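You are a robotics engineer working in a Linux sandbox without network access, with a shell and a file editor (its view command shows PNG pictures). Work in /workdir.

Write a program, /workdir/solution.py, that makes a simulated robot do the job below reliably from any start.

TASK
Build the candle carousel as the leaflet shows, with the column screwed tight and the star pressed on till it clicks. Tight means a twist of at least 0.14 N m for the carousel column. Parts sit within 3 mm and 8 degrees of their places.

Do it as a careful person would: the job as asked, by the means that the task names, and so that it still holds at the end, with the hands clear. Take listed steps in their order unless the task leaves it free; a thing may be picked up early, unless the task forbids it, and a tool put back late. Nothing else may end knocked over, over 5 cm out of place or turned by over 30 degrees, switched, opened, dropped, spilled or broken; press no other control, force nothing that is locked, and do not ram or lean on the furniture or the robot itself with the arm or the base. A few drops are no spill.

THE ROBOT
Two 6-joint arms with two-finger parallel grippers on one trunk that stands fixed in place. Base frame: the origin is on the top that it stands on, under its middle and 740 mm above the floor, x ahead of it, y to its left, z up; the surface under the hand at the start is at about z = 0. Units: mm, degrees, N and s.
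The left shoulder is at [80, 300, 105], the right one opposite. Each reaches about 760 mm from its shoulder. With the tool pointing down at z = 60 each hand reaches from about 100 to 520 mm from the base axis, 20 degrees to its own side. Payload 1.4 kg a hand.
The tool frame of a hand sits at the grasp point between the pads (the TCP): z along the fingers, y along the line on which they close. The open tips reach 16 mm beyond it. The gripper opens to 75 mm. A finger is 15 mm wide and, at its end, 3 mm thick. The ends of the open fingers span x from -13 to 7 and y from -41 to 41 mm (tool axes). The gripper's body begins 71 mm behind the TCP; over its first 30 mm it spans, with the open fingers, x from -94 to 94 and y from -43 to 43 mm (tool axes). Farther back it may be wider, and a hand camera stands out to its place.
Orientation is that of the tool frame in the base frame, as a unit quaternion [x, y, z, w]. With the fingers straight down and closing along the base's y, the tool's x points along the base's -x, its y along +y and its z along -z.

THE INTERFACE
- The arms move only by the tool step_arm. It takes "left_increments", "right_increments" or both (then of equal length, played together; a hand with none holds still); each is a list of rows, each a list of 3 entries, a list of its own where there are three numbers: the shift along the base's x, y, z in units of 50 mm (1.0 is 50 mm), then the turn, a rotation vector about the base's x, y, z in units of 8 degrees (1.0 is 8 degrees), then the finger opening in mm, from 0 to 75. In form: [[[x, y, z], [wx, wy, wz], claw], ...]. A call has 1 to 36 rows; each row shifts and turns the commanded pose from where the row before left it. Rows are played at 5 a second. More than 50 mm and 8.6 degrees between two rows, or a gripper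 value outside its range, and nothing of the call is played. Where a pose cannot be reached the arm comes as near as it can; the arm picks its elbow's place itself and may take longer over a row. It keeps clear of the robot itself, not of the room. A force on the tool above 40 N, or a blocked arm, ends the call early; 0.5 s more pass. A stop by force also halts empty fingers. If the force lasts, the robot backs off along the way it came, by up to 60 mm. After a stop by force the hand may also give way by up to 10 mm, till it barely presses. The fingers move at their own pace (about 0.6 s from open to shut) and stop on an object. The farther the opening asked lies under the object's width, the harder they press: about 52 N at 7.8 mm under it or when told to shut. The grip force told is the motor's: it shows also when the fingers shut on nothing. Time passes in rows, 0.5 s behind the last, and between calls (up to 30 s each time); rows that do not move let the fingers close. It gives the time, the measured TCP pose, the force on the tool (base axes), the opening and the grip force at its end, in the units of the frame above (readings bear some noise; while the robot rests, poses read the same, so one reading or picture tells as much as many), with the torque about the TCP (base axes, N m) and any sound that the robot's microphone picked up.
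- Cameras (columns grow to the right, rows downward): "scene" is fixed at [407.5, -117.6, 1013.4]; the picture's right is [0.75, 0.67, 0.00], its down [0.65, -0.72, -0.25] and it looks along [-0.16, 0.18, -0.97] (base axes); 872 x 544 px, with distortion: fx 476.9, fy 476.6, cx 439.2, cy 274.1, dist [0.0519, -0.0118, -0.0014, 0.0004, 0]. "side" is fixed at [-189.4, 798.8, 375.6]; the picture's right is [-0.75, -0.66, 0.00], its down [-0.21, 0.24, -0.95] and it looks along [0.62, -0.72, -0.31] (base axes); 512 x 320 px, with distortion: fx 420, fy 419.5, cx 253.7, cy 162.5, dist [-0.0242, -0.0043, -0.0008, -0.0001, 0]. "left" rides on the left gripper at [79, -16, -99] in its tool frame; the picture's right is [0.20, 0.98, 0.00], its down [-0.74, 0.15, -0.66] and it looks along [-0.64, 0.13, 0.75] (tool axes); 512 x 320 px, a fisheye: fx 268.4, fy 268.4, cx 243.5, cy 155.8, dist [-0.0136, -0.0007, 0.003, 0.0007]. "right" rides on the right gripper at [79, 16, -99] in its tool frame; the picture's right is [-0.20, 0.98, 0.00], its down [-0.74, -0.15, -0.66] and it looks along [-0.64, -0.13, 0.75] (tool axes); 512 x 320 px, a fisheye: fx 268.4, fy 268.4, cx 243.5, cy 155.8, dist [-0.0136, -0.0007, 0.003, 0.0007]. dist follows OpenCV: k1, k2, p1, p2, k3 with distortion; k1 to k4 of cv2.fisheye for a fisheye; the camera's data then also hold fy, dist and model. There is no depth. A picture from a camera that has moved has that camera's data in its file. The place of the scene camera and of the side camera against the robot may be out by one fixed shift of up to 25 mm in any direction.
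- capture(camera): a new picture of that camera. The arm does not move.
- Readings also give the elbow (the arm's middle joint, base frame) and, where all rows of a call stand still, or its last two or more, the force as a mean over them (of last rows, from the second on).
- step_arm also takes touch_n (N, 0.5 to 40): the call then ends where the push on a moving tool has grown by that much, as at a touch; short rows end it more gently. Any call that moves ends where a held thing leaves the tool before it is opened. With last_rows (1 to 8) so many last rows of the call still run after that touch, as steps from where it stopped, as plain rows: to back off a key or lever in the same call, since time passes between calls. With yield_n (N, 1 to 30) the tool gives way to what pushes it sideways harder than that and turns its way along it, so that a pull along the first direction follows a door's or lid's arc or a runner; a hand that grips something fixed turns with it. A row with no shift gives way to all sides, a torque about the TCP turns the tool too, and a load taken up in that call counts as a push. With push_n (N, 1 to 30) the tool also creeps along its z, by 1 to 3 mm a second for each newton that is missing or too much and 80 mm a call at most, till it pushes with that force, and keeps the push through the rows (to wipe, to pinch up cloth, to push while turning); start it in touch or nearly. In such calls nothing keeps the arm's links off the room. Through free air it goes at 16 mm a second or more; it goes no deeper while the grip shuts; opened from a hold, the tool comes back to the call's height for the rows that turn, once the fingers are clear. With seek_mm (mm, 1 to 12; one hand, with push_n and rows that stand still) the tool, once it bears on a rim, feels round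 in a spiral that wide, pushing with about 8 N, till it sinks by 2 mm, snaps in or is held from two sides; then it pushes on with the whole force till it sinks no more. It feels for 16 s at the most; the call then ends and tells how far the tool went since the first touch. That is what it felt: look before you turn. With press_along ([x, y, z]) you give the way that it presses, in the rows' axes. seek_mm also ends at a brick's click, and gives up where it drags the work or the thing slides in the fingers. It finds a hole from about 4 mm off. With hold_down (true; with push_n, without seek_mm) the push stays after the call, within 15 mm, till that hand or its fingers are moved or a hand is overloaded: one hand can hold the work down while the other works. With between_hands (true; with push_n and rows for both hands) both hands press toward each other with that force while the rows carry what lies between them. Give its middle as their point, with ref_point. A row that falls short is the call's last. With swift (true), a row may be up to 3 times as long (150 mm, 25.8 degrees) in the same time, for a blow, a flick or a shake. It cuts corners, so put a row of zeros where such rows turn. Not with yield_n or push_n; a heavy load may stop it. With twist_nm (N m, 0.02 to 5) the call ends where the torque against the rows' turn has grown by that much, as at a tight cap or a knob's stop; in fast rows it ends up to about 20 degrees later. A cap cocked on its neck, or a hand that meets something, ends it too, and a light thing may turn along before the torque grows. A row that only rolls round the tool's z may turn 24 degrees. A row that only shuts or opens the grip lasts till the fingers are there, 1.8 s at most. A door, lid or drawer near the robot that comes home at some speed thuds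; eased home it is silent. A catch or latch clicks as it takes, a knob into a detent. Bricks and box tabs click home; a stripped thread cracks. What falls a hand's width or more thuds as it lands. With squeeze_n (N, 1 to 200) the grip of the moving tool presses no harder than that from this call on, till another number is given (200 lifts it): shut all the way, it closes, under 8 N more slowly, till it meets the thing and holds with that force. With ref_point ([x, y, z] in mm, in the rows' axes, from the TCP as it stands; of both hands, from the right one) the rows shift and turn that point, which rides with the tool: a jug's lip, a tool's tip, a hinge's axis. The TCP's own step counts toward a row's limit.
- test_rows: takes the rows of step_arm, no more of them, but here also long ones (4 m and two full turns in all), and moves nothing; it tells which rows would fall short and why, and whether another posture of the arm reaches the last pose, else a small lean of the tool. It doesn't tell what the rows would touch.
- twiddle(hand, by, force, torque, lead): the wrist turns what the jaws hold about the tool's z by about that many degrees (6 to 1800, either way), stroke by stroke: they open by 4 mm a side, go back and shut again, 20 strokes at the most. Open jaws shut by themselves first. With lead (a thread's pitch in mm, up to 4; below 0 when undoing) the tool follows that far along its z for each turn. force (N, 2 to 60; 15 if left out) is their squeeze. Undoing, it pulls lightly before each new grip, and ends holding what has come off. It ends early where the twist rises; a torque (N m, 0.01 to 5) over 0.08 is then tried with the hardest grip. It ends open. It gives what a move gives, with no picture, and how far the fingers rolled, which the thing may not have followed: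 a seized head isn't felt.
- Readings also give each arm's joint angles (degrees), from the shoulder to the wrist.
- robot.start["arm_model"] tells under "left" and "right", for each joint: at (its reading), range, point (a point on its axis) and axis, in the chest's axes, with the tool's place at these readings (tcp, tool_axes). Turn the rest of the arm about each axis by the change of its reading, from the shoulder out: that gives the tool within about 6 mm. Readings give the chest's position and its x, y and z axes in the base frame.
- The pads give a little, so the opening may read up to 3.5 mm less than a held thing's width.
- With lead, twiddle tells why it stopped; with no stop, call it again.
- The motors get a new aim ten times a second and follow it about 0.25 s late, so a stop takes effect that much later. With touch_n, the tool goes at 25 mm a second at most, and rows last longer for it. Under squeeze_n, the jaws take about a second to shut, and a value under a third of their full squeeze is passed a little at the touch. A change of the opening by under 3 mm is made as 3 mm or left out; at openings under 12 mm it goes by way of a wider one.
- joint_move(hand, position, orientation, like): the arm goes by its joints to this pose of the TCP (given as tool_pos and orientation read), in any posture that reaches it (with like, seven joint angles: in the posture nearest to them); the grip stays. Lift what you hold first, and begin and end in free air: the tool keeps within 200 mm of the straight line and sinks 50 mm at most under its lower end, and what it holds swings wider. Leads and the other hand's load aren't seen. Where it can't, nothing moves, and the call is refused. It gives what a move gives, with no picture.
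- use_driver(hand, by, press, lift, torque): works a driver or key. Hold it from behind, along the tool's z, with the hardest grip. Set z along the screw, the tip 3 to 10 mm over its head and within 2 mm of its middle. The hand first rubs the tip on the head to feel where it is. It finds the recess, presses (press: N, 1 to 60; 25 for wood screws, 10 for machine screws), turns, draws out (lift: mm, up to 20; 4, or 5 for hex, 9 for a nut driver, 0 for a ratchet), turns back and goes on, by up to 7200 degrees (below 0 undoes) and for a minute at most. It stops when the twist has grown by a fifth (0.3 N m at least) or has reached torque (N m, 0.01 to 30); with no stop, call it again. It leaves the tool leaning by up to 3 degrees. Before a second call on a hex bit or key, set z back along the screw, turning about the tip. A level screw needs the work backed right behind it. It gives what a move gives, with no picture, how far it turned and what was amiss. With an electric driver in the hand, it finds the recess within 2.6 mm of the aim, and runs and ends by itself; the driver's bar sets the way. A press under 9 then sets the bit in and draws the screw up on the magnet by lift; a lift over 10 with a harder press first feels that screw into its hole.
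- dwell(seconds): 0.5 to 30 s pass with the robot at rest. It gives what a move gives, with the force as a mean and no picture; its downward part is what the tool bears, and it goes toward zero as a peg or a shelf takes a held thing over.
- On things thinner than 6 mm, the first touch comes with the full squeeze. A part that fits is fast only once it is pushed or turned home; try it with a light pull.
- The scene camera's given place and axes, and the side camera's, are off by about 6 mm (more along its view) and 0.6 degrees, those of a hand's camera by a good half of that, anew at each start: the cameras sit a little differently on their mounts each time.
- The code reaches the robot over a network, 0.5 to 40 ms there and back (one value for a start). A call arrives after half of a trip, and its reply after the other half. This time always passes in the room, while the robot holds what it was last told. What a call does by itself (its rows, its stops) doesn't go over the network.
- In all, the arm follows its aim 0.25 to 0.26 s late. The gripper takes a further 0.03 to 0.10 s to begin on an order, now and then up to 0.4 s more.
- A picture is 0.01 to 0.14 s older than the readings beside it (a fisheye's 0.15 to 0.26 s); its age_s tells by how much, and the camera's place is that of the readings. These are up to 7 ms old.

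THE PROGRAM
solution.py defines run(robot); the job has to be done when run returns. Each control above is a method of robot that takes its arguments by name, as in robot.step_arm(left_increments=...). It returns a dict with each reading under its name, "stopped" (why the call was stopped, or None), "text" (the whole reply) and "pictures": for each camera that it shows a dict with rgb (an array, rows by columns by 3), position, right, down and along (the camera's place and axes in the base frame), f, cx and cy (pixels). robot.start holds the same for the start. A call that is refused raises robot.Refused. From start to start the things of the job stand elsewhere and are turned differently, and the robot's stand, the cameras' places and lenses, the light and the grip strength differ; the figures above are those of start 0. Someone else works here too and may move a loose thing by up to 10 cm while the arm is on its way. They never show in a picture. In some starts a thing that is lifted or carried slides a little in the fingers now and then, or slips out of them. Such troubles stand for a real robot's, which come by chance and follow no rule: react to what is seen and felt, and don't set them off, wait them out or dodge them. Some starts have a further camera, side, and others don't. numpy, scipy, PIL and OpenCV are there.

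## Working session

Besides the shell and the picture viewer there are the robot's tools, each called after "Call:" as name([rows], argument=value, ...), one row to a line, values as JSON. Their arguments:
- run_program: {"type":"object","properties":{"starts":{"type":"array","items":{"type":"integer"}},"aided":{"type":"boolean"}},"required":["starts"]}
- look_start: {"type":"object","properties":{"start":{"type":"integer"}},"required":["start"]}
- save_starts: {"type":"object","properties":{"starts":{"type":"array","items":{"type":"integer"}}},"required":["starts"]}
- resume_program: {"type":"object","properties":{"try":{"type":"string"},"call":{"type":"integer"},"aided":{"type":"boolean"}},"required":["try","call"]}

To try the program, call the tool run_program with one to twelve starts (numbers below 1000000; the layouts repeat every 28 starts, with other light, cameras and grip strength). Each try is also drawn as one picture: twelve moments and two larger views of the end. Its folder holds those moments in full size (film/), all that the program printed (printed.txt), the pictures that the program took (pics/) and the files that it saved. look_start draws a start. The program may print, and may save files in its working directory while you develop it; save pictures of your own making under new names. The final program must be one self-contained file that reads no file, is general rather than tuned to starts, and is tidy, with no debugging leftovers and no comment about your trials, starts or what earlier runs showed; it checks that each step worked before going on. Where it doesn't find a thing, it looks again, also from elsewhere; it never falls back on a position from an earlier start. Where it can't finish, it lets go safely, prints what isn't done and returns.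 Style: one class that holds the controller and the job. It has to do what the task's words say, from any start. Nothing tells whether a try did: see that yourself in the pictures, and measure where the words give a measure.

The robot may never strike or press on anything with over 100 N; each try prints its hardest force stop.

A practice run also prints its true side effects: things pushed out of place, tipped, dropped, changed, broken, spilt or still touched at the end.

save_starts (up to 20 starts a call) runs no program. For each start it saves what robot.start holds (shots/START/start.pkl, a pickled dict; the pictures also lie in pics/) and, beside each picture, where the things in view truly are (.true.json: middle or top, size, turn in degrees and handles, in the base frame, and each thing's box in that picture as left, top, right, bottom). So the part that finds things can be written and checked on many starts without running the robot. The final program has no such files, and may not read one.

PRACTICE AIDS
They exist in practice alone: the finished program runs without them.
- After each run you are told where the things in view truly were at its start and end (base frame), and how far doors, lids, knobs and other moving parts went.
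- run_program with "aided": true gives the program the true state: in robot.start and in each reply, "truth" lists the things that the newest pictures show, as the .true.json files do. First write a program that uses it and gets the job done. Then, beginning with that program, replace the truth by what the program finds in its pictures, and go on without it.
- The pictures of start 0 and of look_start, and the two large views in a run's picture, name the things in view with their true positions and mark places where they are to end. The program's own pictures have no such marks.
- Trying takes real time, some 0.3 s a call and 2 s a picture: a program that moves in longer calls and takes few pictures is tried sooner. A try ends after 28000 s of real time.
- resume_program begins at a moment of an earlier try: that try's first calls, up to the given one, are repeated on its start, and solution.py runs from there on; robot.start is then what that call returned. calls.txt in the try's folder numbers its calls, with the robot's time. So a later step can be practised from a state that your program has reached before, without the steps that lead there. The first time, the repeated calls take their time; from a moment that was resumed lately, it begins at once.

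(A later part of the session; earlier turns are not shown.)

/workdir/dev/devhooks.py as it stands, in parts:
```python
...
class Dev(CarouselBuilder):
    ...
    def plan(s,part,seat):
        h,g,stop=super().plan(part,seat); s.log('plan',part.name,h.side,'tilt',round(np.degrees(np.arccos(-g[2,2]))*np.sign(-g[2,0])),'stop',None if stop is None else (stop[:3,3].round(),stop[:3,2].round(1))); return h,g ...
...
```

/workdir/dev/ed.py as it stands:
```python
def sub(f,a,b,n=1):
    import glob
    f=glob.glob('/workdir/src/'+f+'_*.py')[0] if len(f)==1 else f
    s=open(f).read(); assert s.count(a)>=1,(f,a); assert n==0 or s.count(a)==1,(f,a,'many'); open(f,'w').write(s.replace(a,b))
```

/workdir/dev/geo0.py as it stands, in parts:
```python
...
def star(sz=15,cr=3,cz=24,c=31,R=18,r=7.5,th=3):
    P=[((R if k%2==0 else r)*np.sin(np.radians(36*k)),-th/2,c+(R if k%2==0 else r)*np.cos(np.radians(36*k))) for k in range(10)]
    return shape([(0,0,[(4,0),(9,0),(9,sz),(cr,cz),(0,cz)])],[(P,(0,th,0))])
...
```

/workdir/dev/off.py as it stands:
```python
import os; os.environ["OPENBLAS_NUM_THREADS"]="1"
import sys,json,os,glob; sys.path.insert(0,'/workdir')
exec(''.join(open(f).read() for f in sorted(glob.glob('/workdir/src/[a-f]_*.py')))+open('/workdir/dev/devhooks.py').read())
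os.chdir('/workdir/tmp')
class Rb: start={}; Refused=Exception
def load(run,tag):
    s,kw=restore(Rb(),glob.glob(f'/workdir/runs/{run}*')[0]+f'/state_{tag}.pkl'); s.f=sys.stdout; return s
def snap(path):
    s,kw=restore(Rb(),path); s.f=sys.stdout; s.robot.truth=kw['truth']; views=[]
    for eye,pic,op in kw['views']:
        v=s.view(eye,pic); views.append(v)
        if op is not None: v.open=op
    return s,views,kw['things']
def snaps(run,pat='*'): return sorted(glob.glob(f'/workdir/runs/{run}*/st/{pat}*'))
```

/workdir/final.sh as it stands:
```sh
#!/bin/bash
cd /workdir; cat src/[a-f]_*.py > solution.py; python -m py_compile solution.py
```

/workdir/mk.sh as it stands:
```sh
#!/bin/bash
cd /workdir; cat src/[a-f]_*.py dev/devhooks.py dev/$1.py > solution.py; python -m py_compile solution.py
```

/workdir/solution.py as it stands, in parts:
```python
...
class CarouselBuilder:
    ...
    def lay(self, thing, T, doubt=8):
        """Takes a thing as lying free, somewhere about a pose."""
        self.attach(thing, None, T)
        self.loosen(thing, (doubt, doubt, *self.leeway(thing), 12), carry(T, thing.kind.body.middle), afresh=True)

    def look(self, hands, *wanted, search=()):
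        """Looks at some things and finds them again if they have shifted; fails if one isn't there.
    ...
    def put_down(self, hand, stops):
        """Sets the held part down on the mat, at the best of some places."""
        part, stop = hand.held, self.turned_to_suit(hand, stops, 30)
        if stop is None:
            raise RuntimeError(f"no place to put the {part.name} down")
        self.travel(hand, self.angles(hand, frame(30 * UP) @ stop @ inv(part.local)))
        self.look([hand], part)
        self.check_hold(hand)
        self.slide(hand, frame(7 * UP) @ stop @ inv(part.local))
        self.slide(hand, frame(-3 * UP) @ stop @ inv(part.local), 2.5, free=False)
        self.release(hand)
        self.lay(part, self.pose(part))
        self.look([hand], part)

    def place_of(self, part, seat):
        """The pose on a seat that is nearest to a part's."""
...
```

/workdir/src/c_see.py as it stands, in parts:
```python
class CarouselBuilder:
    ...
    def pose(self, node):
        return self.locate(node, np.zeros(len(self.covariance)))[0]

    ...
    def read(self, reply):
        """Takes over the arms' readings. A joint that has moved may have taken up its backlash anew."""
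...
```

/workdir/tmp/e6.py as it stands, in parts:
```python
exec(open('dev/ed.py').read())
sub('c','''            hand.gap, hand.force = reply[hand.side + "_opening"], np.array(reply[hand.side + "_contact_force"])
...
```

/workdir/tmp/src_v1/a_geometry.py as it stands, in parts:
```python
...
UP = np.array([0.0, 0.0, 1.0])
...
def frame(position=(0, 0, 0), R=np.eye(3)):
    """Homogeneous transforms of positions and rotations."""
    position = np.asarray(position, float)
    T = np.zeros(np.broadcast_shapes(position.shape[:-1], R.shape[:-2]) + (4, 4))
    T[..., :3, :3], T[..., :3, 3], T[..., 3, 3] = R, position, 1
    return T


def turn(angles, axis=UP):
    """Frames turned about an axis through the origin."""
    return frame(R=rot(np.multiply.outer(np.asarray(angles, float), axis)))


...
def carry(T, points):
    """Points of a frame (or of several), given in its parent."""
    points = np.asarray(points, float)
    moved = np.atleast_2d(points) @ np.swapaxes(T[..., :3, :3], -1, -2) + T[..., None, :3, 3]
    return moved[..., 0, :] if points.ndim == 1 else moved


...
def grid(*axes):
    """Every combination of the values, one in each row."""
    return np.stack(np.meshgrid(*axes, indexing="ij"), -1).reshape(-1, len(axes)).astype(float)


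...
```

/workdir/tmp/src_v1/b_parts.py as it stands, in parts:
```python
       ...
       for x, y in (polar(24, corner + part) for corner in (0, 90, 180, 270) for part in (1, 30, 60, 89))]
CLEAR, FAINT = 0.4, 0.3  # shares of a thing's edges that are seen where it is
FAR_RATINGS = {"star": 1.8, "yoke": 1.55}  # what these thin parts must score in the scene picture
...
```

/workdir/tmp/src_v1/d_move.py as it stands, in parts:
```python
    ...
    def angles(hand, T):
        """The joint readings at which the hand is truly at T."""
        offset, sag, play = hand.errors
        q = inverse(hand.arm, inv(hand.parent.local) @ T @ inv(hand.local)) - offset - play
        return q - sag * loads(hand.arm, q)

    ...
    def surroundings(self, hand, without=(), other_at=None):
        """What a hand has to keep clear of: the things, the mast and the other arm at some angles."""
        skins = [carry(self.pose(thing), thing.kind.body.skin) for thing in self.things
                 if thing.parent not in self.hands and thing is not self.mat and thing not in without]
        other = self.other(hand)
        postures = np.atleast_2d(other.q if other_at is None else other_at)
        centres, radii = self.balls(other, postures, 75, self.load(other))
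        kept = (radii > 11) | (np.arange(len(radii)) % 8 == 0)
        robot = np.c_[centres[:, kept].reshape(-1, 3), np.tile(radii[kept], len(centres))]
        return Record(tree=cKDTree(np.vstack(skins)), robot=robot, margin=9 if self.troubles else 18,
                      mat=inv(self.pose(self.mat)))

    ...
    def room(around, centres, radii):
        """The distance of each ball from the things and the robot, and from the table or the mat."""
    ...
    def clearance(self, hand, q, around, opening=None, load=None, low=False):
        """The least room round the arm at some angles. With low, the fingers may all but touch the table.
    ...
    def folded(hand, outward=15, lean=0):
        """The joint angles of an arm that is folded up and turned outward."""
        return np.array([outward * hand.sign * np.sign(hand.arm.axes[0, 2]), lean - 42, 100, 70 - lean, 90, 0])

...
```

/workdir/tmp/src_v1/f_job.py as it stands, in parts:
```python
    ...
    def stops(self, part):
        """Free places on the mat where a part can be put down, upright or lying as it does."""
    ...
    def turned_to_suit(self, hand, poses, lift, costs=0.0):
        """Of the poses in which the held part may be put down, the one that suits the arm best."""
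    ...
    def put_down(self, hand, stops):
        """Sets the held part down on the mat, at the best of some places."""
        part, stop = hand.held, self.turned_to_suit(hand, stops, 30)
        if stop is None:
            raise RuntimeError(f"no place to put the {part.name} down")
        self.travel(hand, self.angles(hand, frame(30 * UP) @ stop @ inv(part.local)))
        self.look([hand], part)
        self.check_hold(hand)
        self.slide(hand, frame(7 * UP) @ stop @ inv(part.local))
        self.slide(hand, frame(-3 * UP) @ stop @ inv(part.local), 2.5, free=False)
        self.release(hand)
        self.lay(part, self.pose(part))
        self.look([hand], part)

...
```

View /workdir/tmp/a.png

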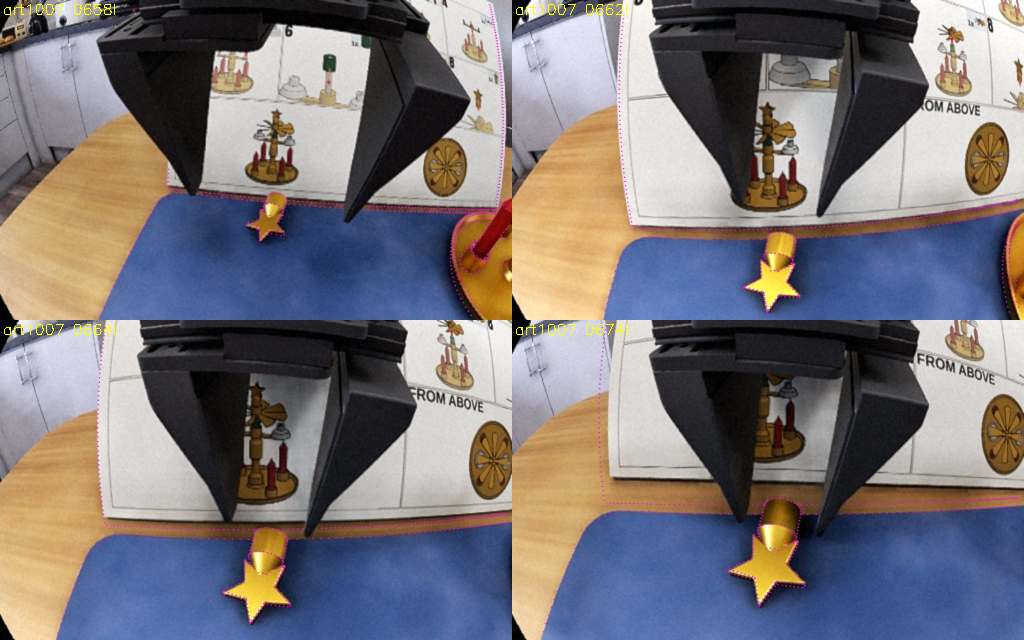

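```bash
cd /workdir && python - <<'EOF'
import cv2,numpy as np
ims=[cv2.imread(f'runs/045_start1007/pics/{n}_left.png')[::-1,::-1] for n in (691,693,700,703)]
cv2.imwrite('tmp/a.png',np.vstack([np.hstack(ims[:2]),np.hstack(ims[2:])]))
EOF
cat > tmp/e7.py <<'EOF'
exec(open('dev/ed.py').read())
sub('b','''CLEAR, FAINT =''','''SHEET = grid(range(-210, 211, 10), range(0, 266, 8)) @ [(1, 0, 0), (0, 155 / 265, 1)] - (0, 96, 0)  # the leaflet's face
CLEAR, FAINT =''')
sub('d','''        other = self.other(hand)
        postures =''','''        skins.append(carry(self.pose(self.leaflet), SHEET))
        other = self.other(hand)
        postures =''')
sub('f','''        """Sets the held part down on the mat, at the best of some places."""
        part, stop = hand.held, self.turned_to_suit(hand, stops, 30)
        if stop is None:
            raise RuntimeError(f"no place to put the {part.name} down")
''','''        """Sets the held part down on the mat, at the best of some places; a little high if the fingers need room."""
        part = hand.held
        for height in (0, 3, 7):
            stop = self.turned_to_suit(hand, frame(height * UP) @ stops, 30)
            if stop is not None:
                break
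        else:
            raise RuntimeError(f"no place to put the {part.name} down")
''')
EOF
python tmp/e7.py; awk 'length>120' src/*.py; ./mk.sh t_all; cp tmp/plans.txt tmp/plans_old.txt; timeout 560 python dev/plans.py > tmp/plans.txt; ./final.sh; diff <(cut -d' ' -f1-13 tmp/plans_old.txt) <(cut -d' ' -f1-13 tmp/plans.txt) | grep '^[<>]'; echo; grep 'FAIL\|!\|(' tmp/plans.txt
```

```text
3 col:l58 can:r42 can:l20 can:r35 can:r42 yok:l70(11) bel:r20 bel:l50 col:r42 whe:r35 sta:l82 sta:r50 mem 170 t 34
10 col:l50 can:r42 can:r35 can:l10 can:l35 yok:l35 bel:r28 bel:r28 col:r42 whe:r35 sta:l90(8) sta:l50 mem 132 t 84
23 col:l50 can:r42 can:r42 can:l10 can:l35 yok:l35 bel:r28 bel:r28 col:l42 whe:r35 sta:l90(8) sta:l50 mem 170 t 180
```

View /workdir/tmp/a.png

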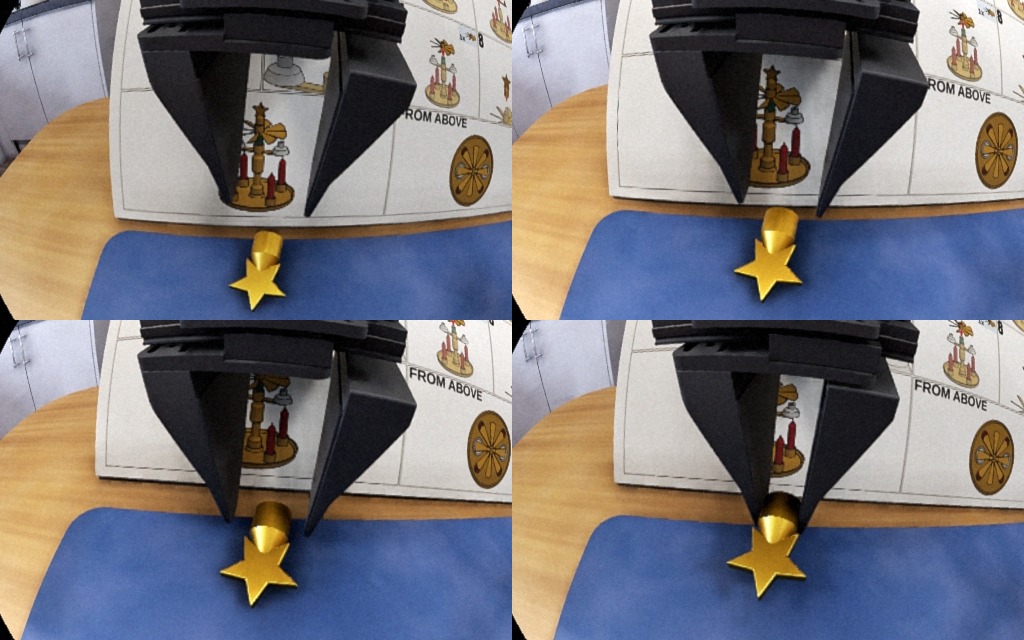

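```bash
cd /workdir && cat > tmp/lf2.py <<'EOF'
exec(open('/workdir/dev/off.py').read())
s,views,things=snap(snaps('046_start1007','0674*observe')[0]); hand=s.left
print('clearance at old grip',s.clearance(hand,hand.q[None],s.surroundings(hand,[s.star]),low=True))
s,views,things=snap(snaps('046_start1007','0662*recover')[0])
for h in s.hands: h.q=s.folded(h)
t=time.time(); h,g,stop=s.plan(s.star,s.star.seat); print(time.time()-t)
q=s.angles(h,s.pose(s.star)@g); print(q.round(),s.clearance(h,q[None],s.surroundings(h,[s.star]),36,low=True))
# roll tolerance of the set-down
s,views,things=snap(snaps('046_start1007','0677*observe')[0]); hand=s.left; L=s.star.local.copy()
for roll in (0,10,20,30,45):
  for deep in (0,4,7):
    s.star.local=frame((0,0,-deep))@L@turn(roll); st=s.stops(s.star)
    print(roll,deep,[s.turned_to_suit(hand,frame(h*UP)@st,30) is not None for h in (0,3,7)],end='; ')
  print()
EOF
python tmp/lf2.py
```

```text
clearance at old grip [-7.2]
 662     5  plan star left tilt -78 stop (array([381., 262.,  18.]), array([ 0. ,  1. , -0.2]))
4.545451402664185
[  1.  26.  95.  42.  86. -14.] [14.37]
0 0 [True, True, True]; 0 4 [False, False, True]; 0 7 [False, False, True]; 
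10 0 [False, True, True]; 10 4 [False, False, True]; 10 7 [False, False, False]; 
20 0 [False, False, True]; 20 4 [False, False, False]; 20 7 [False, False, False]; 
30 0 [False, False, False]; 30 4 [False, False, False]; 30 7 [False, False, False]; 
45 0 [False, False, False]; 45 4 [False, False, False]; 45 7 [False, False, False]; 
```

```bash
cd /workdir && cat > tmp/e8.py <<'EOF'
exec(open('dev/ed.py').read())
sub('f','for height in (0, 3, 7):','for height in (0, 3, 7, 12, 18):')
sub('f','''        self.lay(part, self.pose(part))
        self.look([hand], part)

    def place_of''','''        self.lay(part, frame(min(3 - height, 0) * UP) @ self.pose(part))
        self.look([hand], part)

    def place_of''')
EOF
python tmp/e8.py; sed -i 's/for h in (0,3,7)/for h in (0,3,7,12,18)/' tmp/lf2.py; python tmp/lf2.py | tail -5; ./final.sh; awk 'length>120' solution.py; cp solution.py tmp/solution_v2.py; rm -rf tmp/src_v2; cp -r src tmp/src_v2; md5sum solution.py
```

```text
0 0 [True, True, True, True, True]; 0 4 [False, False, True, True, True]; 0 7 [False, False, True, True, True]; 
10 0 [False, True, True, True, True]; 10 4 [False, False, True, True, True]; 10 7 [False, False, False, True, True]; 
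20 0 [False, False, True, True, True]; 20 4 [False, False, False, True, True]; 20 7 [False, False, False, True, True]; 
30 0 [False, False, False, True, True]; 30 4 [False, False, False, True, True]; 30 7 [False, False, False, False, True]; 
45 0 [False, False, False, True, True]; 45 4 [False, False, False, False, True]; 45 7 [False, False, False, False, True]; 
0b40b060e6b261acd0bd2aa263e81d0d  solution.py
```

Call:
run_program(starts=[1024,1025,1026,1027,1035,1012,1013,1014,1015,1016,1017,1018])

```text
start 1024: the program ran to its end; ended at 1264 s after 768 calls; force stops 0; side effects: none; picture: runs/047_start1024/film.png
truly, at the start (base frame, mm): carousel dish middle [340.0, 100.0, 21.0], turned -90.0 degrees; short red candle middle [270.0, 416.0, 51.0], turned -90.0 degrees; short red candle middle [270.0, 372.0, 51.0], turned -90.0 degrees; short red candle middle [270.0, 328.0, 51.0], turned -90.0 degrees; short red candle middle [270.0, 284.0, 51.0], turned -90.0 degrees; bell yoke middle [309.0, -116.0, 23.0], turned -89.0 degrees; chime bell middle [202.0, -200.0, 20.0], turned 5.0 degrees; chime bell middle [329.0, -264.0, 20.0], turned 75.0 degrees; carousel collar middle [442.0, 457.0, 19.0], turned -68.0 degrees; vane wheel middle [447.0, -191.0, 20.0], turned 114.0 degrees; carousel column middle [430.0, -45.0, 97.0], turned -90.0 degrees; top star middle [372.0, 311.0, 15.0], turned 40.0 degrees; candle rack middle [270.0, 350.0, 18.0], turned -90.0 degrees; carousel leaflet middle [599.0, 311.0, 133.0], turned -90.0 degrees; blue prep board middle [340.0, 100.0, 4.0], turned -90.0 degrees
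truly, at the end (base frame, mm): carousel dish middle [341.0, 101.0, 21.0], turned -90.0 degrees; short red candle middle [297.0, 144.0, 54.0], turned -157.0 degrees; short red candle middle [297.0, 57.0, 54.0], turned -153.0 degrees; short red candle middle [384.0, 144.0, 54.0], turned -45.0 degrees; short red candle middle [384.0, 57.0, 54.0], turned -121.0 degrees; bell yoke middle [340.0, 100.0, 137.0], turned -90.0 degrees; chime bell middle [340.0, 151.0, 141.0], turned 47.0 degrees; chime bell middle [340.0, 51.0, 141.0], turned 103.0 degrees; carousel collar middle [341.0, 100.0, 153.0], turned -108.0 degrees; vane wheel middle [341.0, 100.0, 176.0], turned 134.0 degrees; carousel column middle [341.0, 101.0, 111.0], turned -60.0 degrees; top star middle [341.0, 101.0, 215.0], turned 89.0 degrees; candle rack middle [270.0, 350.0, 18.0], turned -90.0 degrees; blue prep board middle [340.0, 100.0, 4.0], turned -90.0 degrees; carousel leaflet middle [599.0, 311.0, 133.0], turned -90.0 degrees
The carousel is built.

start 1025: the program ran to its end; ended at 1342 s after 794 calls; force stops 0; side effects: none; picture: runs/047_start1025/film.png
truly, at the start (base frame, mm): carousel dish middle [340.0, 0.0, 21.0], turned -90.0 degrees; short red candle middle [270.0, 316.0, 51.0], turned -90.0 degrees; short red candle middle [270.0, 272.0, 51.0], turned -90.0 degrees; short red candle middle [270.0, 228.0, 51.0], turned -90.0 degrees; short red candle middle [270.0, 184.0, 51.0], turned -90.0 degrees; bell yoke middle [304.0, -211.0, 23.0], turned -107.0 degrees; chime bell middle [214.0, -360.0, 20.0], turned -13.0 degrees; chime bell middle [314.0, -372.0, 20.0], turned 116.0 degrees; carousel collar middle [451.0, 135.0, 19.0], turned -134.0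 degrees; vane wheel middle [421.0, -235.0, 20.0], turned 178.0 degrees; carousel column middle [430.0, -145.0, 97.0], turned -90.0 degrees; top star middle [372.0, 386.0, 15.0], turned -102.0 degrees; candle rack middle [270.0, 250.0, 18.0], turned -90.0 degrees; carousel leaflet middle [591.0, 217.0, 133.0], turned -90.0 degrees; blue prep board middle [340.0, 0.0, 4.0], turned -90.0 degrees; fountain tower middle [120.0, 130.0, -152.0], turned -90.0 degrees
truly, at the end (base frame, mm): carousel dish middle [341.0, 0.0, 21.0], turned -91.0 degrees; short red candle middle [299.0, 45.0, 54.0], turned -106.0 degrees; short red candle middle [386.0, 42.0, 54.0], turned -46.0 degrees; short red candle middle [297.0, -43.0, 54.0], turned -105.0 degrees; short red candle middle [384.0, -46.0, 54.0], turned -88.0 degrees; bell yoke middle [341.0, -1.0, 137.0], turned -92.0 degrees; chime bell middle [339.0, -51.0, 141.0], turned 129.0 degrees; chime bell middle [343.0, 49.0, 141.0], turned -142.0 degrees; carousel collar middle [342.0, 0.0, 153.0], turned -168.0 degrees; vane wheel middle [342.0, -1.0, 176.0], turned -137.0 degrees; carousel column middle [341.0, 0.0, 111.0], turned -92.0 degrees; top star middle [341.0, 0.0, 215.0], turned 89.0 degrees; candle rack middle [270.0, 249.0, 18.0], turned -90.0 degrees; carousel leaflet middle [591.0, 217.0, 133.0], turned -90.0 degrees
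The carousel is built.

start 1026: the program ran to its end; ended at 1224 s after 740 calls; force stops 0; side effects: none; picture: runs/047_start1026/film.png
truly, at the start (base frame, mm): carousel dish middle [365.0, 36.0, 21.0], turned 163.0 degrees; short red candle middle [270.0, 316.0, 51.0], turned -90.0 degrees; short red candle middle [270.0, 272.0, 51.0], turned -90.0 degrees; short red candle middle [270.0, 228.0, 51.0], turned -90.0 degrees; short red candle middle [270.0, 184.0, 51.0], turned -90.0 degrees; bell yoke middle [219.0, -228.0, 23.0], turned 113.0 degrees; chime bell middle [203.0, -411.0, 17.0], turned 167.0 degrees; chime bell middle [291.0, -346.0, 20.0], turned -178.0 degrees; carousel collar middle [467.0, 166.0, 19.0], turned -82.0 degrees; vane wheel middle [439.0, -287.0, 20.0], turned -176.0 degrees; carousel column middle [430.0, -145.0, 97.0], turned -90.0 degrees; top star middle [451.0, 299.0, 15.0], turned -54.0 degrees; candle rack middle [270.0, 250.0, 18.0], turned -90.0 degrees; carousel leaflet middle [597.0, 181.0, 133.0], turned -92.0 degrees; blue prep board middle [340.0, 0.0, 4.0], turned -90.0 degrees
truly, at the end (base frame, mm): carousel dish middle [366.0, 36.0, 21.0], turned 162.0 degrees; short red candle middle [338.0, 91.0, 54.0], turned -164.0 degrees; short red candle middle [311.0, 7.0, 54.0], turned -109.0 degrees; short red candle middle [421.0, 64.0, 54.0], turned -61.0 degrees; short red candle middle [394.0, -20.0, 54.0], turned -107.0 degrees; bell yoke middle [366.0, 35.0, 137.0], turned 163.0 degrees; chime bell middle [414.0, 20.0, 141.0], turned -16.0 degrees; chime bell middle [319.0, 50.0, 141.0], turned -133.0 degrees; carousel collar middle [366.0, 35.0, 153.0], turned -101.0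 degrees; vane wheel middle [366.0, 35.0, 176.0], turned -108.0 degrees; carousel column middle [366.0, 36.0, 111.0], turned -77.0 degrees; top star middle [366.0, 35.0, 215.0], turned 162.0 degrees; candle rack middle [270.0, 250.0, 18.0], turned -90.0 degrees
The carousel is built.

start 1027: the program ran to its end; ended at 1301 s after 767 calls; force stops 0; side effects: none; picture: runs/047_start1027/film.png
truly, at the start (base frame, mm): carousel dish middle [349.0, 183.0, 21.0], turned 10.0 degrees; short red candle middle [247.0, 492.0, 51.0], turned -89.0 degrees; short red candle middle [248.0, 448.0, 51.0], turned -89.0 degrees; short red candle middle [248.0, 404.0, 51.0], turned -89.0 degrees; short red candle middle [249.0, 360.0, 51.0], turned -89.0 degrees; bell yoke middle [180.0, 60.0, 23.0], turned -75.0 degrees; chime bell middle [197.0, -234.0, 18.0], turned 70.0 degrees; chime bell middle [306.0, -89.0, 20.0], turned -10.0 degrees; carousel collar middle [440.0, 421.0, 19.0], turned 103.0 degrees; vane wheel middle [197.0, -110.0, 20.0], turned -7.0 degrees; carousel column middle [414.0, 33.0, 97.0], turned -89.0 degrees; top star middle [351.0, 378.0, 15.0], turned 136.0 degrees; blue prep board middle [322.0, 177.0, 4.0], turned -89.0 degrees; carousel leaflet middle [603.0, 286.0, 133.0], turned -90.0 degrees; candle rack middle [248.0, 426.0, 18.0], turned -89.0 degrees
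truly, at the end (base frame, mm): carousel dish middle [349.0, 184.0, 21.0], turned 9.0 degrees; short red candle middle [299.0, 220.0, 54.0], turned -173.0 degrees; short red candle middle [312.0, 134.0, 54.0], turned 113.0 degrees; short red candle middle [385.0, 234.0, 54.0], turned -157.0 degrees; short red candle middle [399.0, 147.0, 54.0], turned 174.0 degrees; bell yoke middle [349.0, 183.0, 137.0], turned 9.0 degrees; chime bell middle [299.0, 175.0, 141.0], turned 140.0 degrees; chime bell middle [398.0, 191.0, 141.0], turned 45.0 degrees; carousel collar middle [349.0, 184.0, 153.0], turned 68.0 degrees; vane wheel middle [349.0, 184.0, 176.0], turned 54.0 degrees; carousel column middle [349.0, 184.0, 111.0], turned -81.0 degrees; top star middle [349.0, 184.0, 215.0], turned 11.0 degrees; candle rack middle [248.0, 425.0, 18.0], turned -89.0 degrees; blue prep board middle [322.0, 177.0, 4.0], turned -89.0 degrees; carousel leaflet middle [603.0, 286.0, 133.0], turned -90.0 degrees
The carousel is built.

start 1035: the program ran to its end; ended at 1241 s after 753 calls; force stops 0; side effects: none; picture: runs/047_start1035/film.png
truly, at the start (base frame, mm): carousel dish middle [314.0, 33.0, 21.0], turned -64.0 degrees; short red candle middle [259.0, 327.0, 51.0], turned -90.0 degrees; short red candle middle [259.0, 283.0, 51.0], turned -90.0 degrees; short red candle middle [258.0, 239.0, 51.0], turned -90.0 degrees; short red candle middle [258.0, 195.0, 51.0], turned -90.0 degrees; bell yoke middle [249.0, -153.0, 23.0], turned 149.0 degrees; chime bell middle [347.0, -186.0, 20.0], turned -82.0 degrees; chime bell middle [341.0, -306.0, 20.0], turned -150.0 degrees; carousel collar middle [363.0, 288.0, 19.0], turned -101.0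 degrees; vane wheel middle [459.0, -250.0, 20.0], turned 164.0 degrees; carousel column middle [415.0, -136.0, 97.0], turned -90.0 degrees; top star middle [448.0, 299.0, 15.0], turned -105.0 degrees; candle rack middle [259.0, 261.0, 18.0], turned -90.0 degrees; carousel leaflet middle [588.0, 200.0, 133.0], turned -90.0 degrees; blue prep board middle [326.0, 10.0, 4.0], turned -90.0 degrees
truly, at the end (base frame, mm): carousel dish middle [315.0, 32.0, 21.0], turned -65.0 degrees; short red candle middle [257.0, 53.0, 54.0], turned -143.0 degrees; short red candle middle [335.0, 91.0, 54.0], turned -22.0 degrees; short red candle middle [294.0, -26.0, 54.0], turned -110.0 degrees; short red candle middle [373.0, 11.0, 54.0], turned -79.0 degrees; bell yoke middle [315.0, 32.0, 137.0], turned -157.0 degrees; chime bell middle [361.0, 52.0, 141.0], turned -73.0 degrees; chime bell middle [270.0, 13.0, 141.0], turned -97.0 degrees; carousel collar middle [314.0, 32.0, 153.0], turned -155.0 degrees; vane wheel middle [315.0, 33.0, 176.0], turned -155.0 degrees; carousel column middle [315.0, 32.0, 111.0], turned -94.0 degrees; top star middle [315.0, 32.0, 215.0], turned 25.0 degrees; candle rack middle [257.0, 259.0, 18.0], turned -90.0 degrees; carousel leaflet middle [588.0, 200.0, 133.0], turned -90.0 degrees
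The carousel is built.

start 1012: the program ran to its end; ended at 1174 s after 702 calls; force stops 0; side effects: none; picture: runs/047_start1012/film.png
truly, at the start (base frame, mm): carousel dish middle [330.0, 1.0, 21.0], turned -90.0 degrees; short red candle middle [262.0, 317.0, 51.0], turned -90.0 degrees; short red candle middle [262.0, 273.0, 51.0], turned -90.0 degrees; short red candle middle [261.0, 229.0, 51.0], turned -90.0 degrees; short red candle middle [261.0, 185.0, 51.0], turned -90.0 degrees; bell yoke middle [293.0, -137.0, 23.0], turned 171.0 degrees; chime bell middle [189.0, -14.0, 20.0], turned 27.0 degrees; chime bell middle [312.0, -394.0, 20.0], turned 174.0 degrees; carousel collar middle [370.0, 261.0, 19.0], turned -180.0 degrees; vane wheel middle [441.0, -266.0, 20.0], turned 29.0 degrees; carousel column middle [419.0, -145.0, 97.0], turned -90.0 degrees; top star middle [361.0, 338.0, 15.0], turned 41.0 degrees; candle rack middle [262.0, 251.0, 18.0], turned -90.0 degrees; carousel leaflet middle [588.0, 200.0, 133.0], turned -90.0 degrees; blue prep board middle [330.0, 1.0, 4.0], turned -90.0 degrees
truly, at the end (base frame, mm): carousel dish middle [331.0, 0.0, 21.0], turned -91.0 degrees; short red candle middle [288.0, 45.0, 54.0], turned -167.0 degrees; short red candle middle [376.0, 43.0, 54.0], turned -46.0 degrees; short red candle middle [286.0, -43.0, 54.0], turned -126.0 degrees; short red candle middle [374.0, -45.0, 54.0], turned -106.0 degrees; bell yoke middle [331.0, -1.0, 137.0], turned 87.0 degrees; chime bell middle [333.0, 49.0, 141.0], turned 57.0 degrees; chime bell middle [329.0, -51.0, 141.0], turned -129.0 degrees; carousel collar middle [331.0, 1.0, 153.0], turned 180.0 degrees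; vane wheel middle [331.0, 1.0, 176.0], turned 89.0 degrees; carousel column middle [331.0, 0.0, 111.0], turned -93.0 degrees; top star middle [331.0, 0.0, 215.0], turned 87.0 degrees; candle rack middle [260.0, 253.0, 18.0], turned -90.0 degrees; carousel leaflet middle [588.0, 200.0, 133.0], turned -90.0 degrees
The carousel is built.

start 1013: the program ran to its end; ended at 1314 s after 798 calls; force stops 0; side effects: none; picture: runs/047_start1013/film.png
truly, at the start (base frame, mm): carousel dish middle [311.0, 113.0, 21.0], turned 32.0 degrees; short red candle middle [270.0, 416.0, 51.0], turned -90.0 degrees; short red candle middle [270.0, 372.0, 51.0], turned -90.0 degrees; short red candle middle [270.0, 328.0, 51.0], turned -90.0 degrees; short red candle middle [270.0, 284.0, 51.0], turned -90.0 degrees; bell yoke middle [221.0, -144.0, 23.0], turned 21.0 degrees; chime bell middle [316.0, -298.0, 20.0], turned -21.0 degrees; chime bell middle [215.0, -297.0, 20.0], turned -9.0 degrees; carousel collar middle [463.0, 222.0, 19.0], turned -115.0 degrees; vane wheel middle [432.0, -163.0, 20.0], turned 32.0 degrees; carousel column middle [430.0, -45.0, 97.0], turned -90.0 degrees; top star middle [369.0, 424.0, 15.0], turned -81.0 degrees; candle rack middle [270.0, 350.0, 18.0], turned -90.0 degrees; carousel leaflet middle [594.0, 300.0, 133.0], turned -89.0 degrees; blue prep board middle [340.0, 100.0, 4.0], turned -90.0 degrees
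truly, at the end (base frame, mm): carousel dish middle [312.0, 105.0, 21.0], turned 22.0 degrees; short red candle middle [255.0, 129.0, 54.0], turned -147.0 degrees; short red candle middle [336.0, 161.0, 54.0], turned -33.0 degrees; short red candle middle [288.0, 48.0, 54.0], turned -127.0 degrees; short red candle middle [370.0, 81.0, 54.0], turned -101.0 degrees; bell yoke middle [312.0, 105.0, 137.0], turned 112.0 degrees; chime bell middle [330.0, 59.0, 141.0], turned 12.0 degrees; chime bell middle [293.0, 151.0, 141.0], turned 32.0 degrees; carousel collar middle [313.0, 104.0, 153.0], turned -137.0 degrees; vane wheel middle [313.0, 105.0, 176.0], turned 68.0 degrees; carousel column middle [312.0, 105.0, 111.0], turned -69.0 degrees; top star middle [312.0, 105.0, 215.0], turned 114.0 degrees; candle rack middle [269.0, 349.0, 18.0], turned -91.0 degrees; blue prep board middle [340.0, 100.0, 4.0], turned -90.0 degrees; carousel leaflet middle [594.0, 300.0, 133.0], turned -89.0 degrees
The carousel is built.

start 1014: the program ran to its end; ended at 1246 s after 740 calls; force stops 0; side effects: none; picture: runs/047_start1014/film.png
truly, at the start (base frame, mm): carousel dish middle [282.0, 8.0, 21.0], turned -91.0 degrees; short red candle middle [217.0, 325.0, 51.0], turned -91.0 degrees; short red candle middle [216.0, 281.0, 51.0], turned -91.0 degrees; short red candle middle [216.0, 237.0, 51.0], turned -91.0 degrees; short red candle middle [215.0, 193.0, 51.0], turned -91.0 degrees; bell yoke middle [243.0, -145.0, 23.0], turned -160.0 degrees; chime bell middle [368.0, -219.0, 20.0], turned 125.0 degrees; chime bell middle [177.0, -375.0, 20.0], turned -35.0 degrees; carousel collar middle [401.0, 181.0, 19.0], turned 133.0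 degrees; vane wheel middle [346.0, -363.0, 20.0], turned -62.0 degrees; carousel column middle [370.0, -139.0, 97.0], turned -91.0 degrees; top star middle [305.0, 233.0, 15.0], turned 51.0 degrees; carousel leaflet middle [541.0, 199.0, 133.0], turned -91.0 degrees; candle rack middle [216.0, 259.0, 18.0], turned -91.0 degrees; blue prep board middle [282.0, 8.0, 4.0], turned -91.0 degrees
truly, at the end (base frame, mm): carousel dish middle [283.0, 7.0, 21.0], turned -91.0 degrees; short red candle middle [240.0, 52.0, 54.0], turned 177.0 degrees; short red candle middle [327.0, 51.0, 54.0], turned -50.0 degrees; short red candle middle [238.0, -36.0, 54.0], turned -106.0 degrees; short red candle middle [325.0, -37.0, 54.0], turned -104.0 degrees; bell yoke middle [283.0, 7.0, 137.0], turned -91.0 degrees; chime bell middle [284.0, 56.0, 141.0], turned 142.0 degrees; chime bell middle [282.0, -43.0, 141.0], turned -37.0 degrees; carousel collar middle [283.0, 7.0, 153.0], turned 142.0 degrees; vane wheel middle [282.0, 8.0, 176.0], turned -2.0 degrees; carousel column middle [283.0, 7.0, 111.0], turned -91.0 degrees; top star middle [283.0, 7.0, 215.0], turned 89.0 degrees; candle rack middle [216.0, 257.0, 18.0], turned -91.0 degrees; carousel leaflet middle [541.0, 199.0, 133.0], turned -91.0 degrees
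The carousel is built.

start 1015: the program ran to its end; ended at 1386 s after 787 calls; force stops 0; side effects: none; picture: runs/047_start1015/film.png
truly, at the start (base frame, mm): carousel dish middle [290.0, -50.0, 21.0], turned -90.0 degrees; short red candle middle [220.0, 266.0, 51.0], turned -90.0 degrees; short red candle middle [220.0, 222.0, 51.0], turned -90.0 degrees; short red candle middle [220.0, 178.0, 51.0], turned -90.0 degrees; short red candle middle [220.0, 134.0, 51.0], turned -90.0 degrees; bell yoke middle [274.0, -264.0, 23.0], turned 143.0 degrees; chime bell middle [149.0, -429.0, 20.0], turned -53.0 degrees; chime bell middle [130.0, -167.0, 17.0], turned 147.0 degrees; carousel collar middle [309.0, 324.0, 19.0], turned 37.0 degrees; vane wheel middle [315.0, -436.0, 20.0], turned 152.0 degrees; carousel column middle [380.0, -195.0, 97.0], turned -90.0 degrees; top star middle [302.0, 154.0, 15.0], turned -14.0 degrees; carousel leaflet middle [553.0, 143.0, 133.0], turned -91.0 degrees; candle rack middle [220.0, 200.0, 18.0], turned -90.0 degrees; blue prep board middle [290.0, -50.0, 4.0], turned -90.0 degrees
truly, at the end (base frame, mm): carousel dish middle [290.0, -50.0, 21.0], turned -90.0 degrees; short red candle middle [247.0, -6.0, 54.0], turned -120.0 degrees; short red candle middle [334.0, -6.0, 54.0], turned -33.0 degrees; short red candle middle [246.0, -94.0, 54.0], turned -121.0 degrees; short red candle middle [334.0, -94.0, 54.0], turned -107.0 degrees; bell yoke middle [290.0, -50.0, 137.0], turned 89.0 degrees; chime bell middle [289.0, -101.0, 141.0], turned 5.0 degrees; chime bell middle [291.0, -1.0, 141.0], turned -121.0 degrees; carousel collar middle [291.0, -50.0, 153.0], turned 25.0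 degrees; vane wheel middle [290.0, -50.0, 176.0], turned -136.0 degrees; carousel column middle [290.0, -50.0, 111.0], turned -92.0 degrees; top star middle [290.0, -50.0, 215.0], turned 89.0 degrees; candle rack middle [219.0, 198.0, 18.0], turned -90.0 degrees; blue prep board middle [290.0, -50.0, 4.0], turned -90.0 degrees; carousel leaflet middle [553.0, 143.0, 133.0], turned -91.0 degrees
The carousel is built.

start 1016: the program ran to its end; ended at 1288 s after 759 calls; force stops 0; side effects: none; picture: runs/047_start1016/film.png
truly, at the start (base frame, mm): carousel dish middle [311.0, -28.0, 21.0], turned -13.0 degrees; short red candle middle [220.0, 266.0, 51.0], turned -90.0 degrees; short red candle middle [220.0, 222.0, 51.0], turned -90.0 degrees; short red candle middle [220.0, 178.0, 51.0], turned -90.0 degrees; short red candle middle [220.0, 134.0, 51.0], turned -90.0 degrees; bell yoke middle [250.0, -194.0, 23.0], turned -169.0 degrees; chime bell middle [172.0, -463.0, 17.0], turned -160.0 degrees; chime bell middle [208.0, -266.0, 20.0], turned 110.0 degrees; carousel collar middle [289.0, 297.0, 19.0], turned -139.0 degrees; vane wheel middle [399.0, -400.0, 20.0], turned 75.0 degrees; carousel column middle [380.0, -195.0, 97.0], turned -90.0 degrees; top star middle [359.0, 177.0, 15.0], turned 7.0 degrees; candle rack middle [220.0, 200.0, 18.0], turned -90.0 degrees; carousel leaflet middle [548.0, 95.0, 133.0], turned -91.0 degrees; blue prep board middle [290.0, -50.0, 4.0], turned -90.0 degrees
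truly, at the end (base frame, mm): carousel dish middle [312.0, -28.0, 21.0], turned -14.0 degrees; short red candle middle [280.0, 25.0, 54.0], turned -139.0 degrees; short red candle middle [258.0, -60.0, 54.0], turned -121.0 degrees; short red candle middle [365.0, 4.0, 54.0], turned -59.0 degrees; short red candle middle [343.0, -81.0, 54.0], turned -121.0 degrees; bell yoke middle [312.0, -28.0, 137.0], turned -105.0 degrees; chime bell middle [299.0, -76.0, 141.0], turned -50.0 degrees; chime bell middle [325.0, 20.0, 141.0], turned 139.0 degrees; carousel collar middle [312.0, -28.0, 153.0], turned 178.0 degrees; vane wheel middle [312.0, -28.0, 176.0], turned 121.0 degrees; carousel column middle [312.0, -28.0, 111.0], turned -80.0 degrees; top star middle [312.0, -28.0, 215.0], turned 76.0 degrees; candle rack middle [220.0, 199.0, 18.0], turned -90.0 degrees; blue prep board middle [290.0, -50.0, 4.0], turned -90.0 degrees
The carousel is built.

start 1017: the program ran to its end; ended at 1350 s after 745 calls; force stops 0; side effects: none; picture: runs/047_start1017/film.png
truly, at the start (base frame, mm): carousel dish middle [290.0, 150.0, 21.0], turned -90.0 degrees; short red candle middle [220.0, 466.0, 51.0], turned -90.0 degrees; short red candle middle [220.0, 422.0, 51.0], turned -90.0 degrees; short red candle middle [220.0, 378.0, 51.0], turned -90.0 degrees; short red candle middle [220.0, 334.0, 51.0], turned -90.0 degrees; bell yoke middle [134.0, -11.0, 22.0], turned -154.0 degrees; chime bell middle [157.0, -238.0, 20.0], turned 51.0 degrees; chime bell middle [265.0, 8.0, 20.0], turned -30.0 degrees; carousel collar middle [384.0, 308.0, 19.0], turned -91.0 degrees; vane wheel middle [362.0, -192.0, 20.0], turned -164.0 degrees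; carousel column middle [380.0, 5.0, 97.0], turned -90.0 degrees; top star middle [326.0, 312.0, 15.0], turned 89.0 degrees; carousel leaflet middle [550.0, 377.0, 133.0], turned -89.0 degrees; blue prep board middle [290.0, 150.0, 4.0], turned -90.0 degrees; candle rack middle [220.0, 400.0, 18.0], turned -90.0 degrees
truly, at the end (base frame, mm): carousel dish middle [290.0, 150.0, 21.0], turned -91.0 degrees; short red candle middle [246.0, 194.0, 54.0], turned -73.0 degrees; short red candle middle [246.0, 107.0, 54.0], turned 105.0 degrees; short red candle middle [334.0, 194.0, 54.0], turned -168.0 degrees; short red candle middle [333.0, 106.0, 54.0], turned -66.0 degrees; bell yoke middle [290.0, 150.0, 137.0], turned -90.0 degrees; chime bell middle [289.0, 200.0, 141.0], turned 155.0 degrees; chime bell middle [290.0, 100.0, 141.0], turned -31.0 degrees; carousel collar middle [290.0, 151.0, 153.0], turned -121.0 degrees; vane wheel middle [290.0, 150.0, 176.0], turned -135.0 degrees; carousel column middle [290.0, 150.0, 111.0], turned -75.0 degrees; top star middle [290.0, 150.0, 215.0], turned 89.0 degrees; candle rack middle [219.0, 400.0, 18.0], turned -90.0 degrees; blue prep board middle [290.0, 150.0, 4.0], turned -90.0 degrees; carousel leaflet middle [550.0, 377.0, 133.0], turned -89.0 degrees
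The carousel is built.

start 1018: the program ran to its end; ended at 1214 s after 724 calls; force stops 0; side effects: none; picture: runs/047_start1018/film.png
truly, at the start (base frame, mm): carousel dish middle [323.0, -18.0, 21.0], turned -90.0 degrees; short red candle middle [254.0, 298.0, 51.0], turned -90.0 degrees; short red candle middle [253.0, 254.0, 51.0], turned -90.0 degrees; short red candle middle [253.0, 210.0, 51.0], turned -90.0 degrees; short red candle middle [253.0, 166.0, 51.0], turned -90.0 degrees; bell yoke middle [212.0, -168.0, 23.0], turned -158.0 degrees; chime bell middle [214.0, -416.0, 20.0], turned -151.0 degrees; chime bell middle [202.0, -342.0, 20.0], turned -168.0 degrees; carousel collar middle [367.0, 216.0, 19.0], turned -35.0 degrees; vane wheel middle [451.0, -292.0, 20.0], turned -127.0 degrees; carousel column middle [413.0, -163.0, 97.0], turned -90.0 degrees; top star middle [441.0, 172.0, 15.0], turned 104.0 degrees; candle rack middle [253.0, 232.0, 18.0], turned -90.0 degrees; carousel leaflet middle [596.0, 122.0, 133.0], turned -87.0 degrees; blue prep board middle [323.0, -18.0, 4.0], turned -90.0 degrees
truly, at the end (base frame, mm): carousel dish middle [324.0, -18.0, 21.0], turned -91.0 degrees; short red candle middle [280.0, 26.0, 54.0], turned -150.0 degrees; short red candle middle [368.0, 25.0, 54.0], turned -134.0 degrees; short red candle middle [279.0, -62.0, 54.0], turned -120.0 degrees; short red candle middle [367.0, -62.0, 54.0], turned -107.0 degrees; bell yoke middle [324.0, -18.0, 137.0], turned -89.0 degrees; chime bell middle [324.0, -69.0, 141.0], turned -121.0 degrees; chime bell middle [323.0, 31.0, 141.0], turned -154.0 degrees; carousel collar middle [324.0, -18.0, 153.0],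 turned -69.0 degrees; vane wheel middle [324.0, -18.0, 176.0], turned -90.0 degrees; carousel column middle [324.0, -18.0, 111.0], turned -90.0 degrees; top star middle [324.0, -18.0, 215.0], turned 89.0 degrees; candle rack middle [253.0, 231.0, 18.0], turned -90.0 degrees
The carousel is built.
```

```bash
cd /workdir && md5sum solution.py tmp/solution_v2.py
```

```text
0b40b060e6b261acd0bd2aa263e81d0d  solution.py
0b40b060e6b261acd0bd2aa263e81d0d  tmp/solution_v2.py
```

View /workdir/runs/047_start1035/film.png

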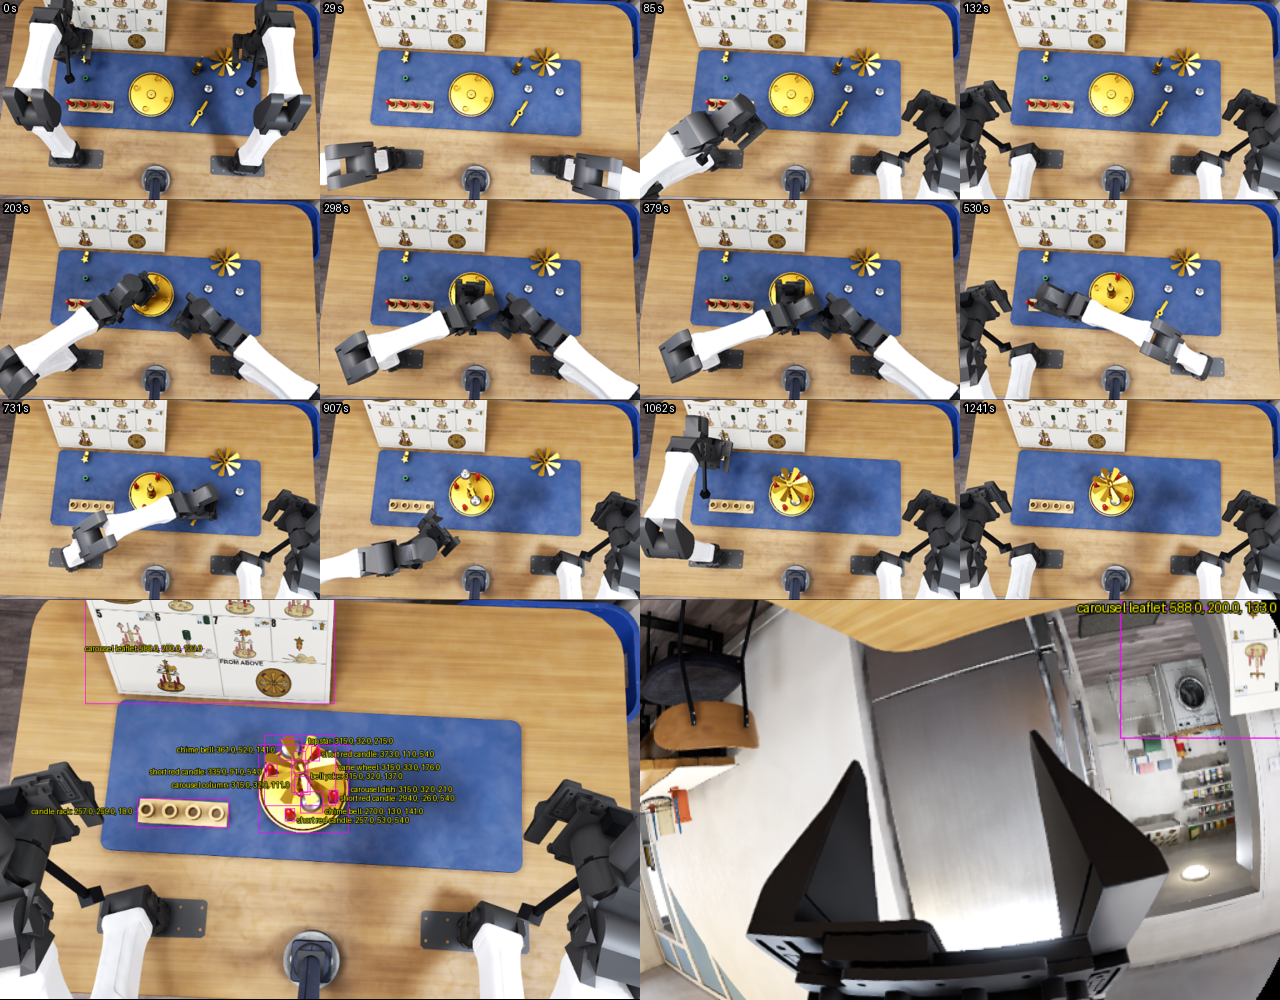

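```bash
cd /workdir && md5sum solution.py tmp/solution_v2.py && wc -l solution.py && ls runs | tail -15
```

```text
0b40b060e6b261acd0bd2aa263e81d0d  solution.py
0b40b060e6b261acd0bd2aa263e81d0d  tmp/solution_v2.py
2002 solution.py
045_start1010
045_start1011
046_start1007
047_start1012
047_start1013
047_start1014
047_start1015
047_start1016
047_start1017
047_start1018
047_start1024
047_start1025
047_start1026
047_start1027
047_start1035
```

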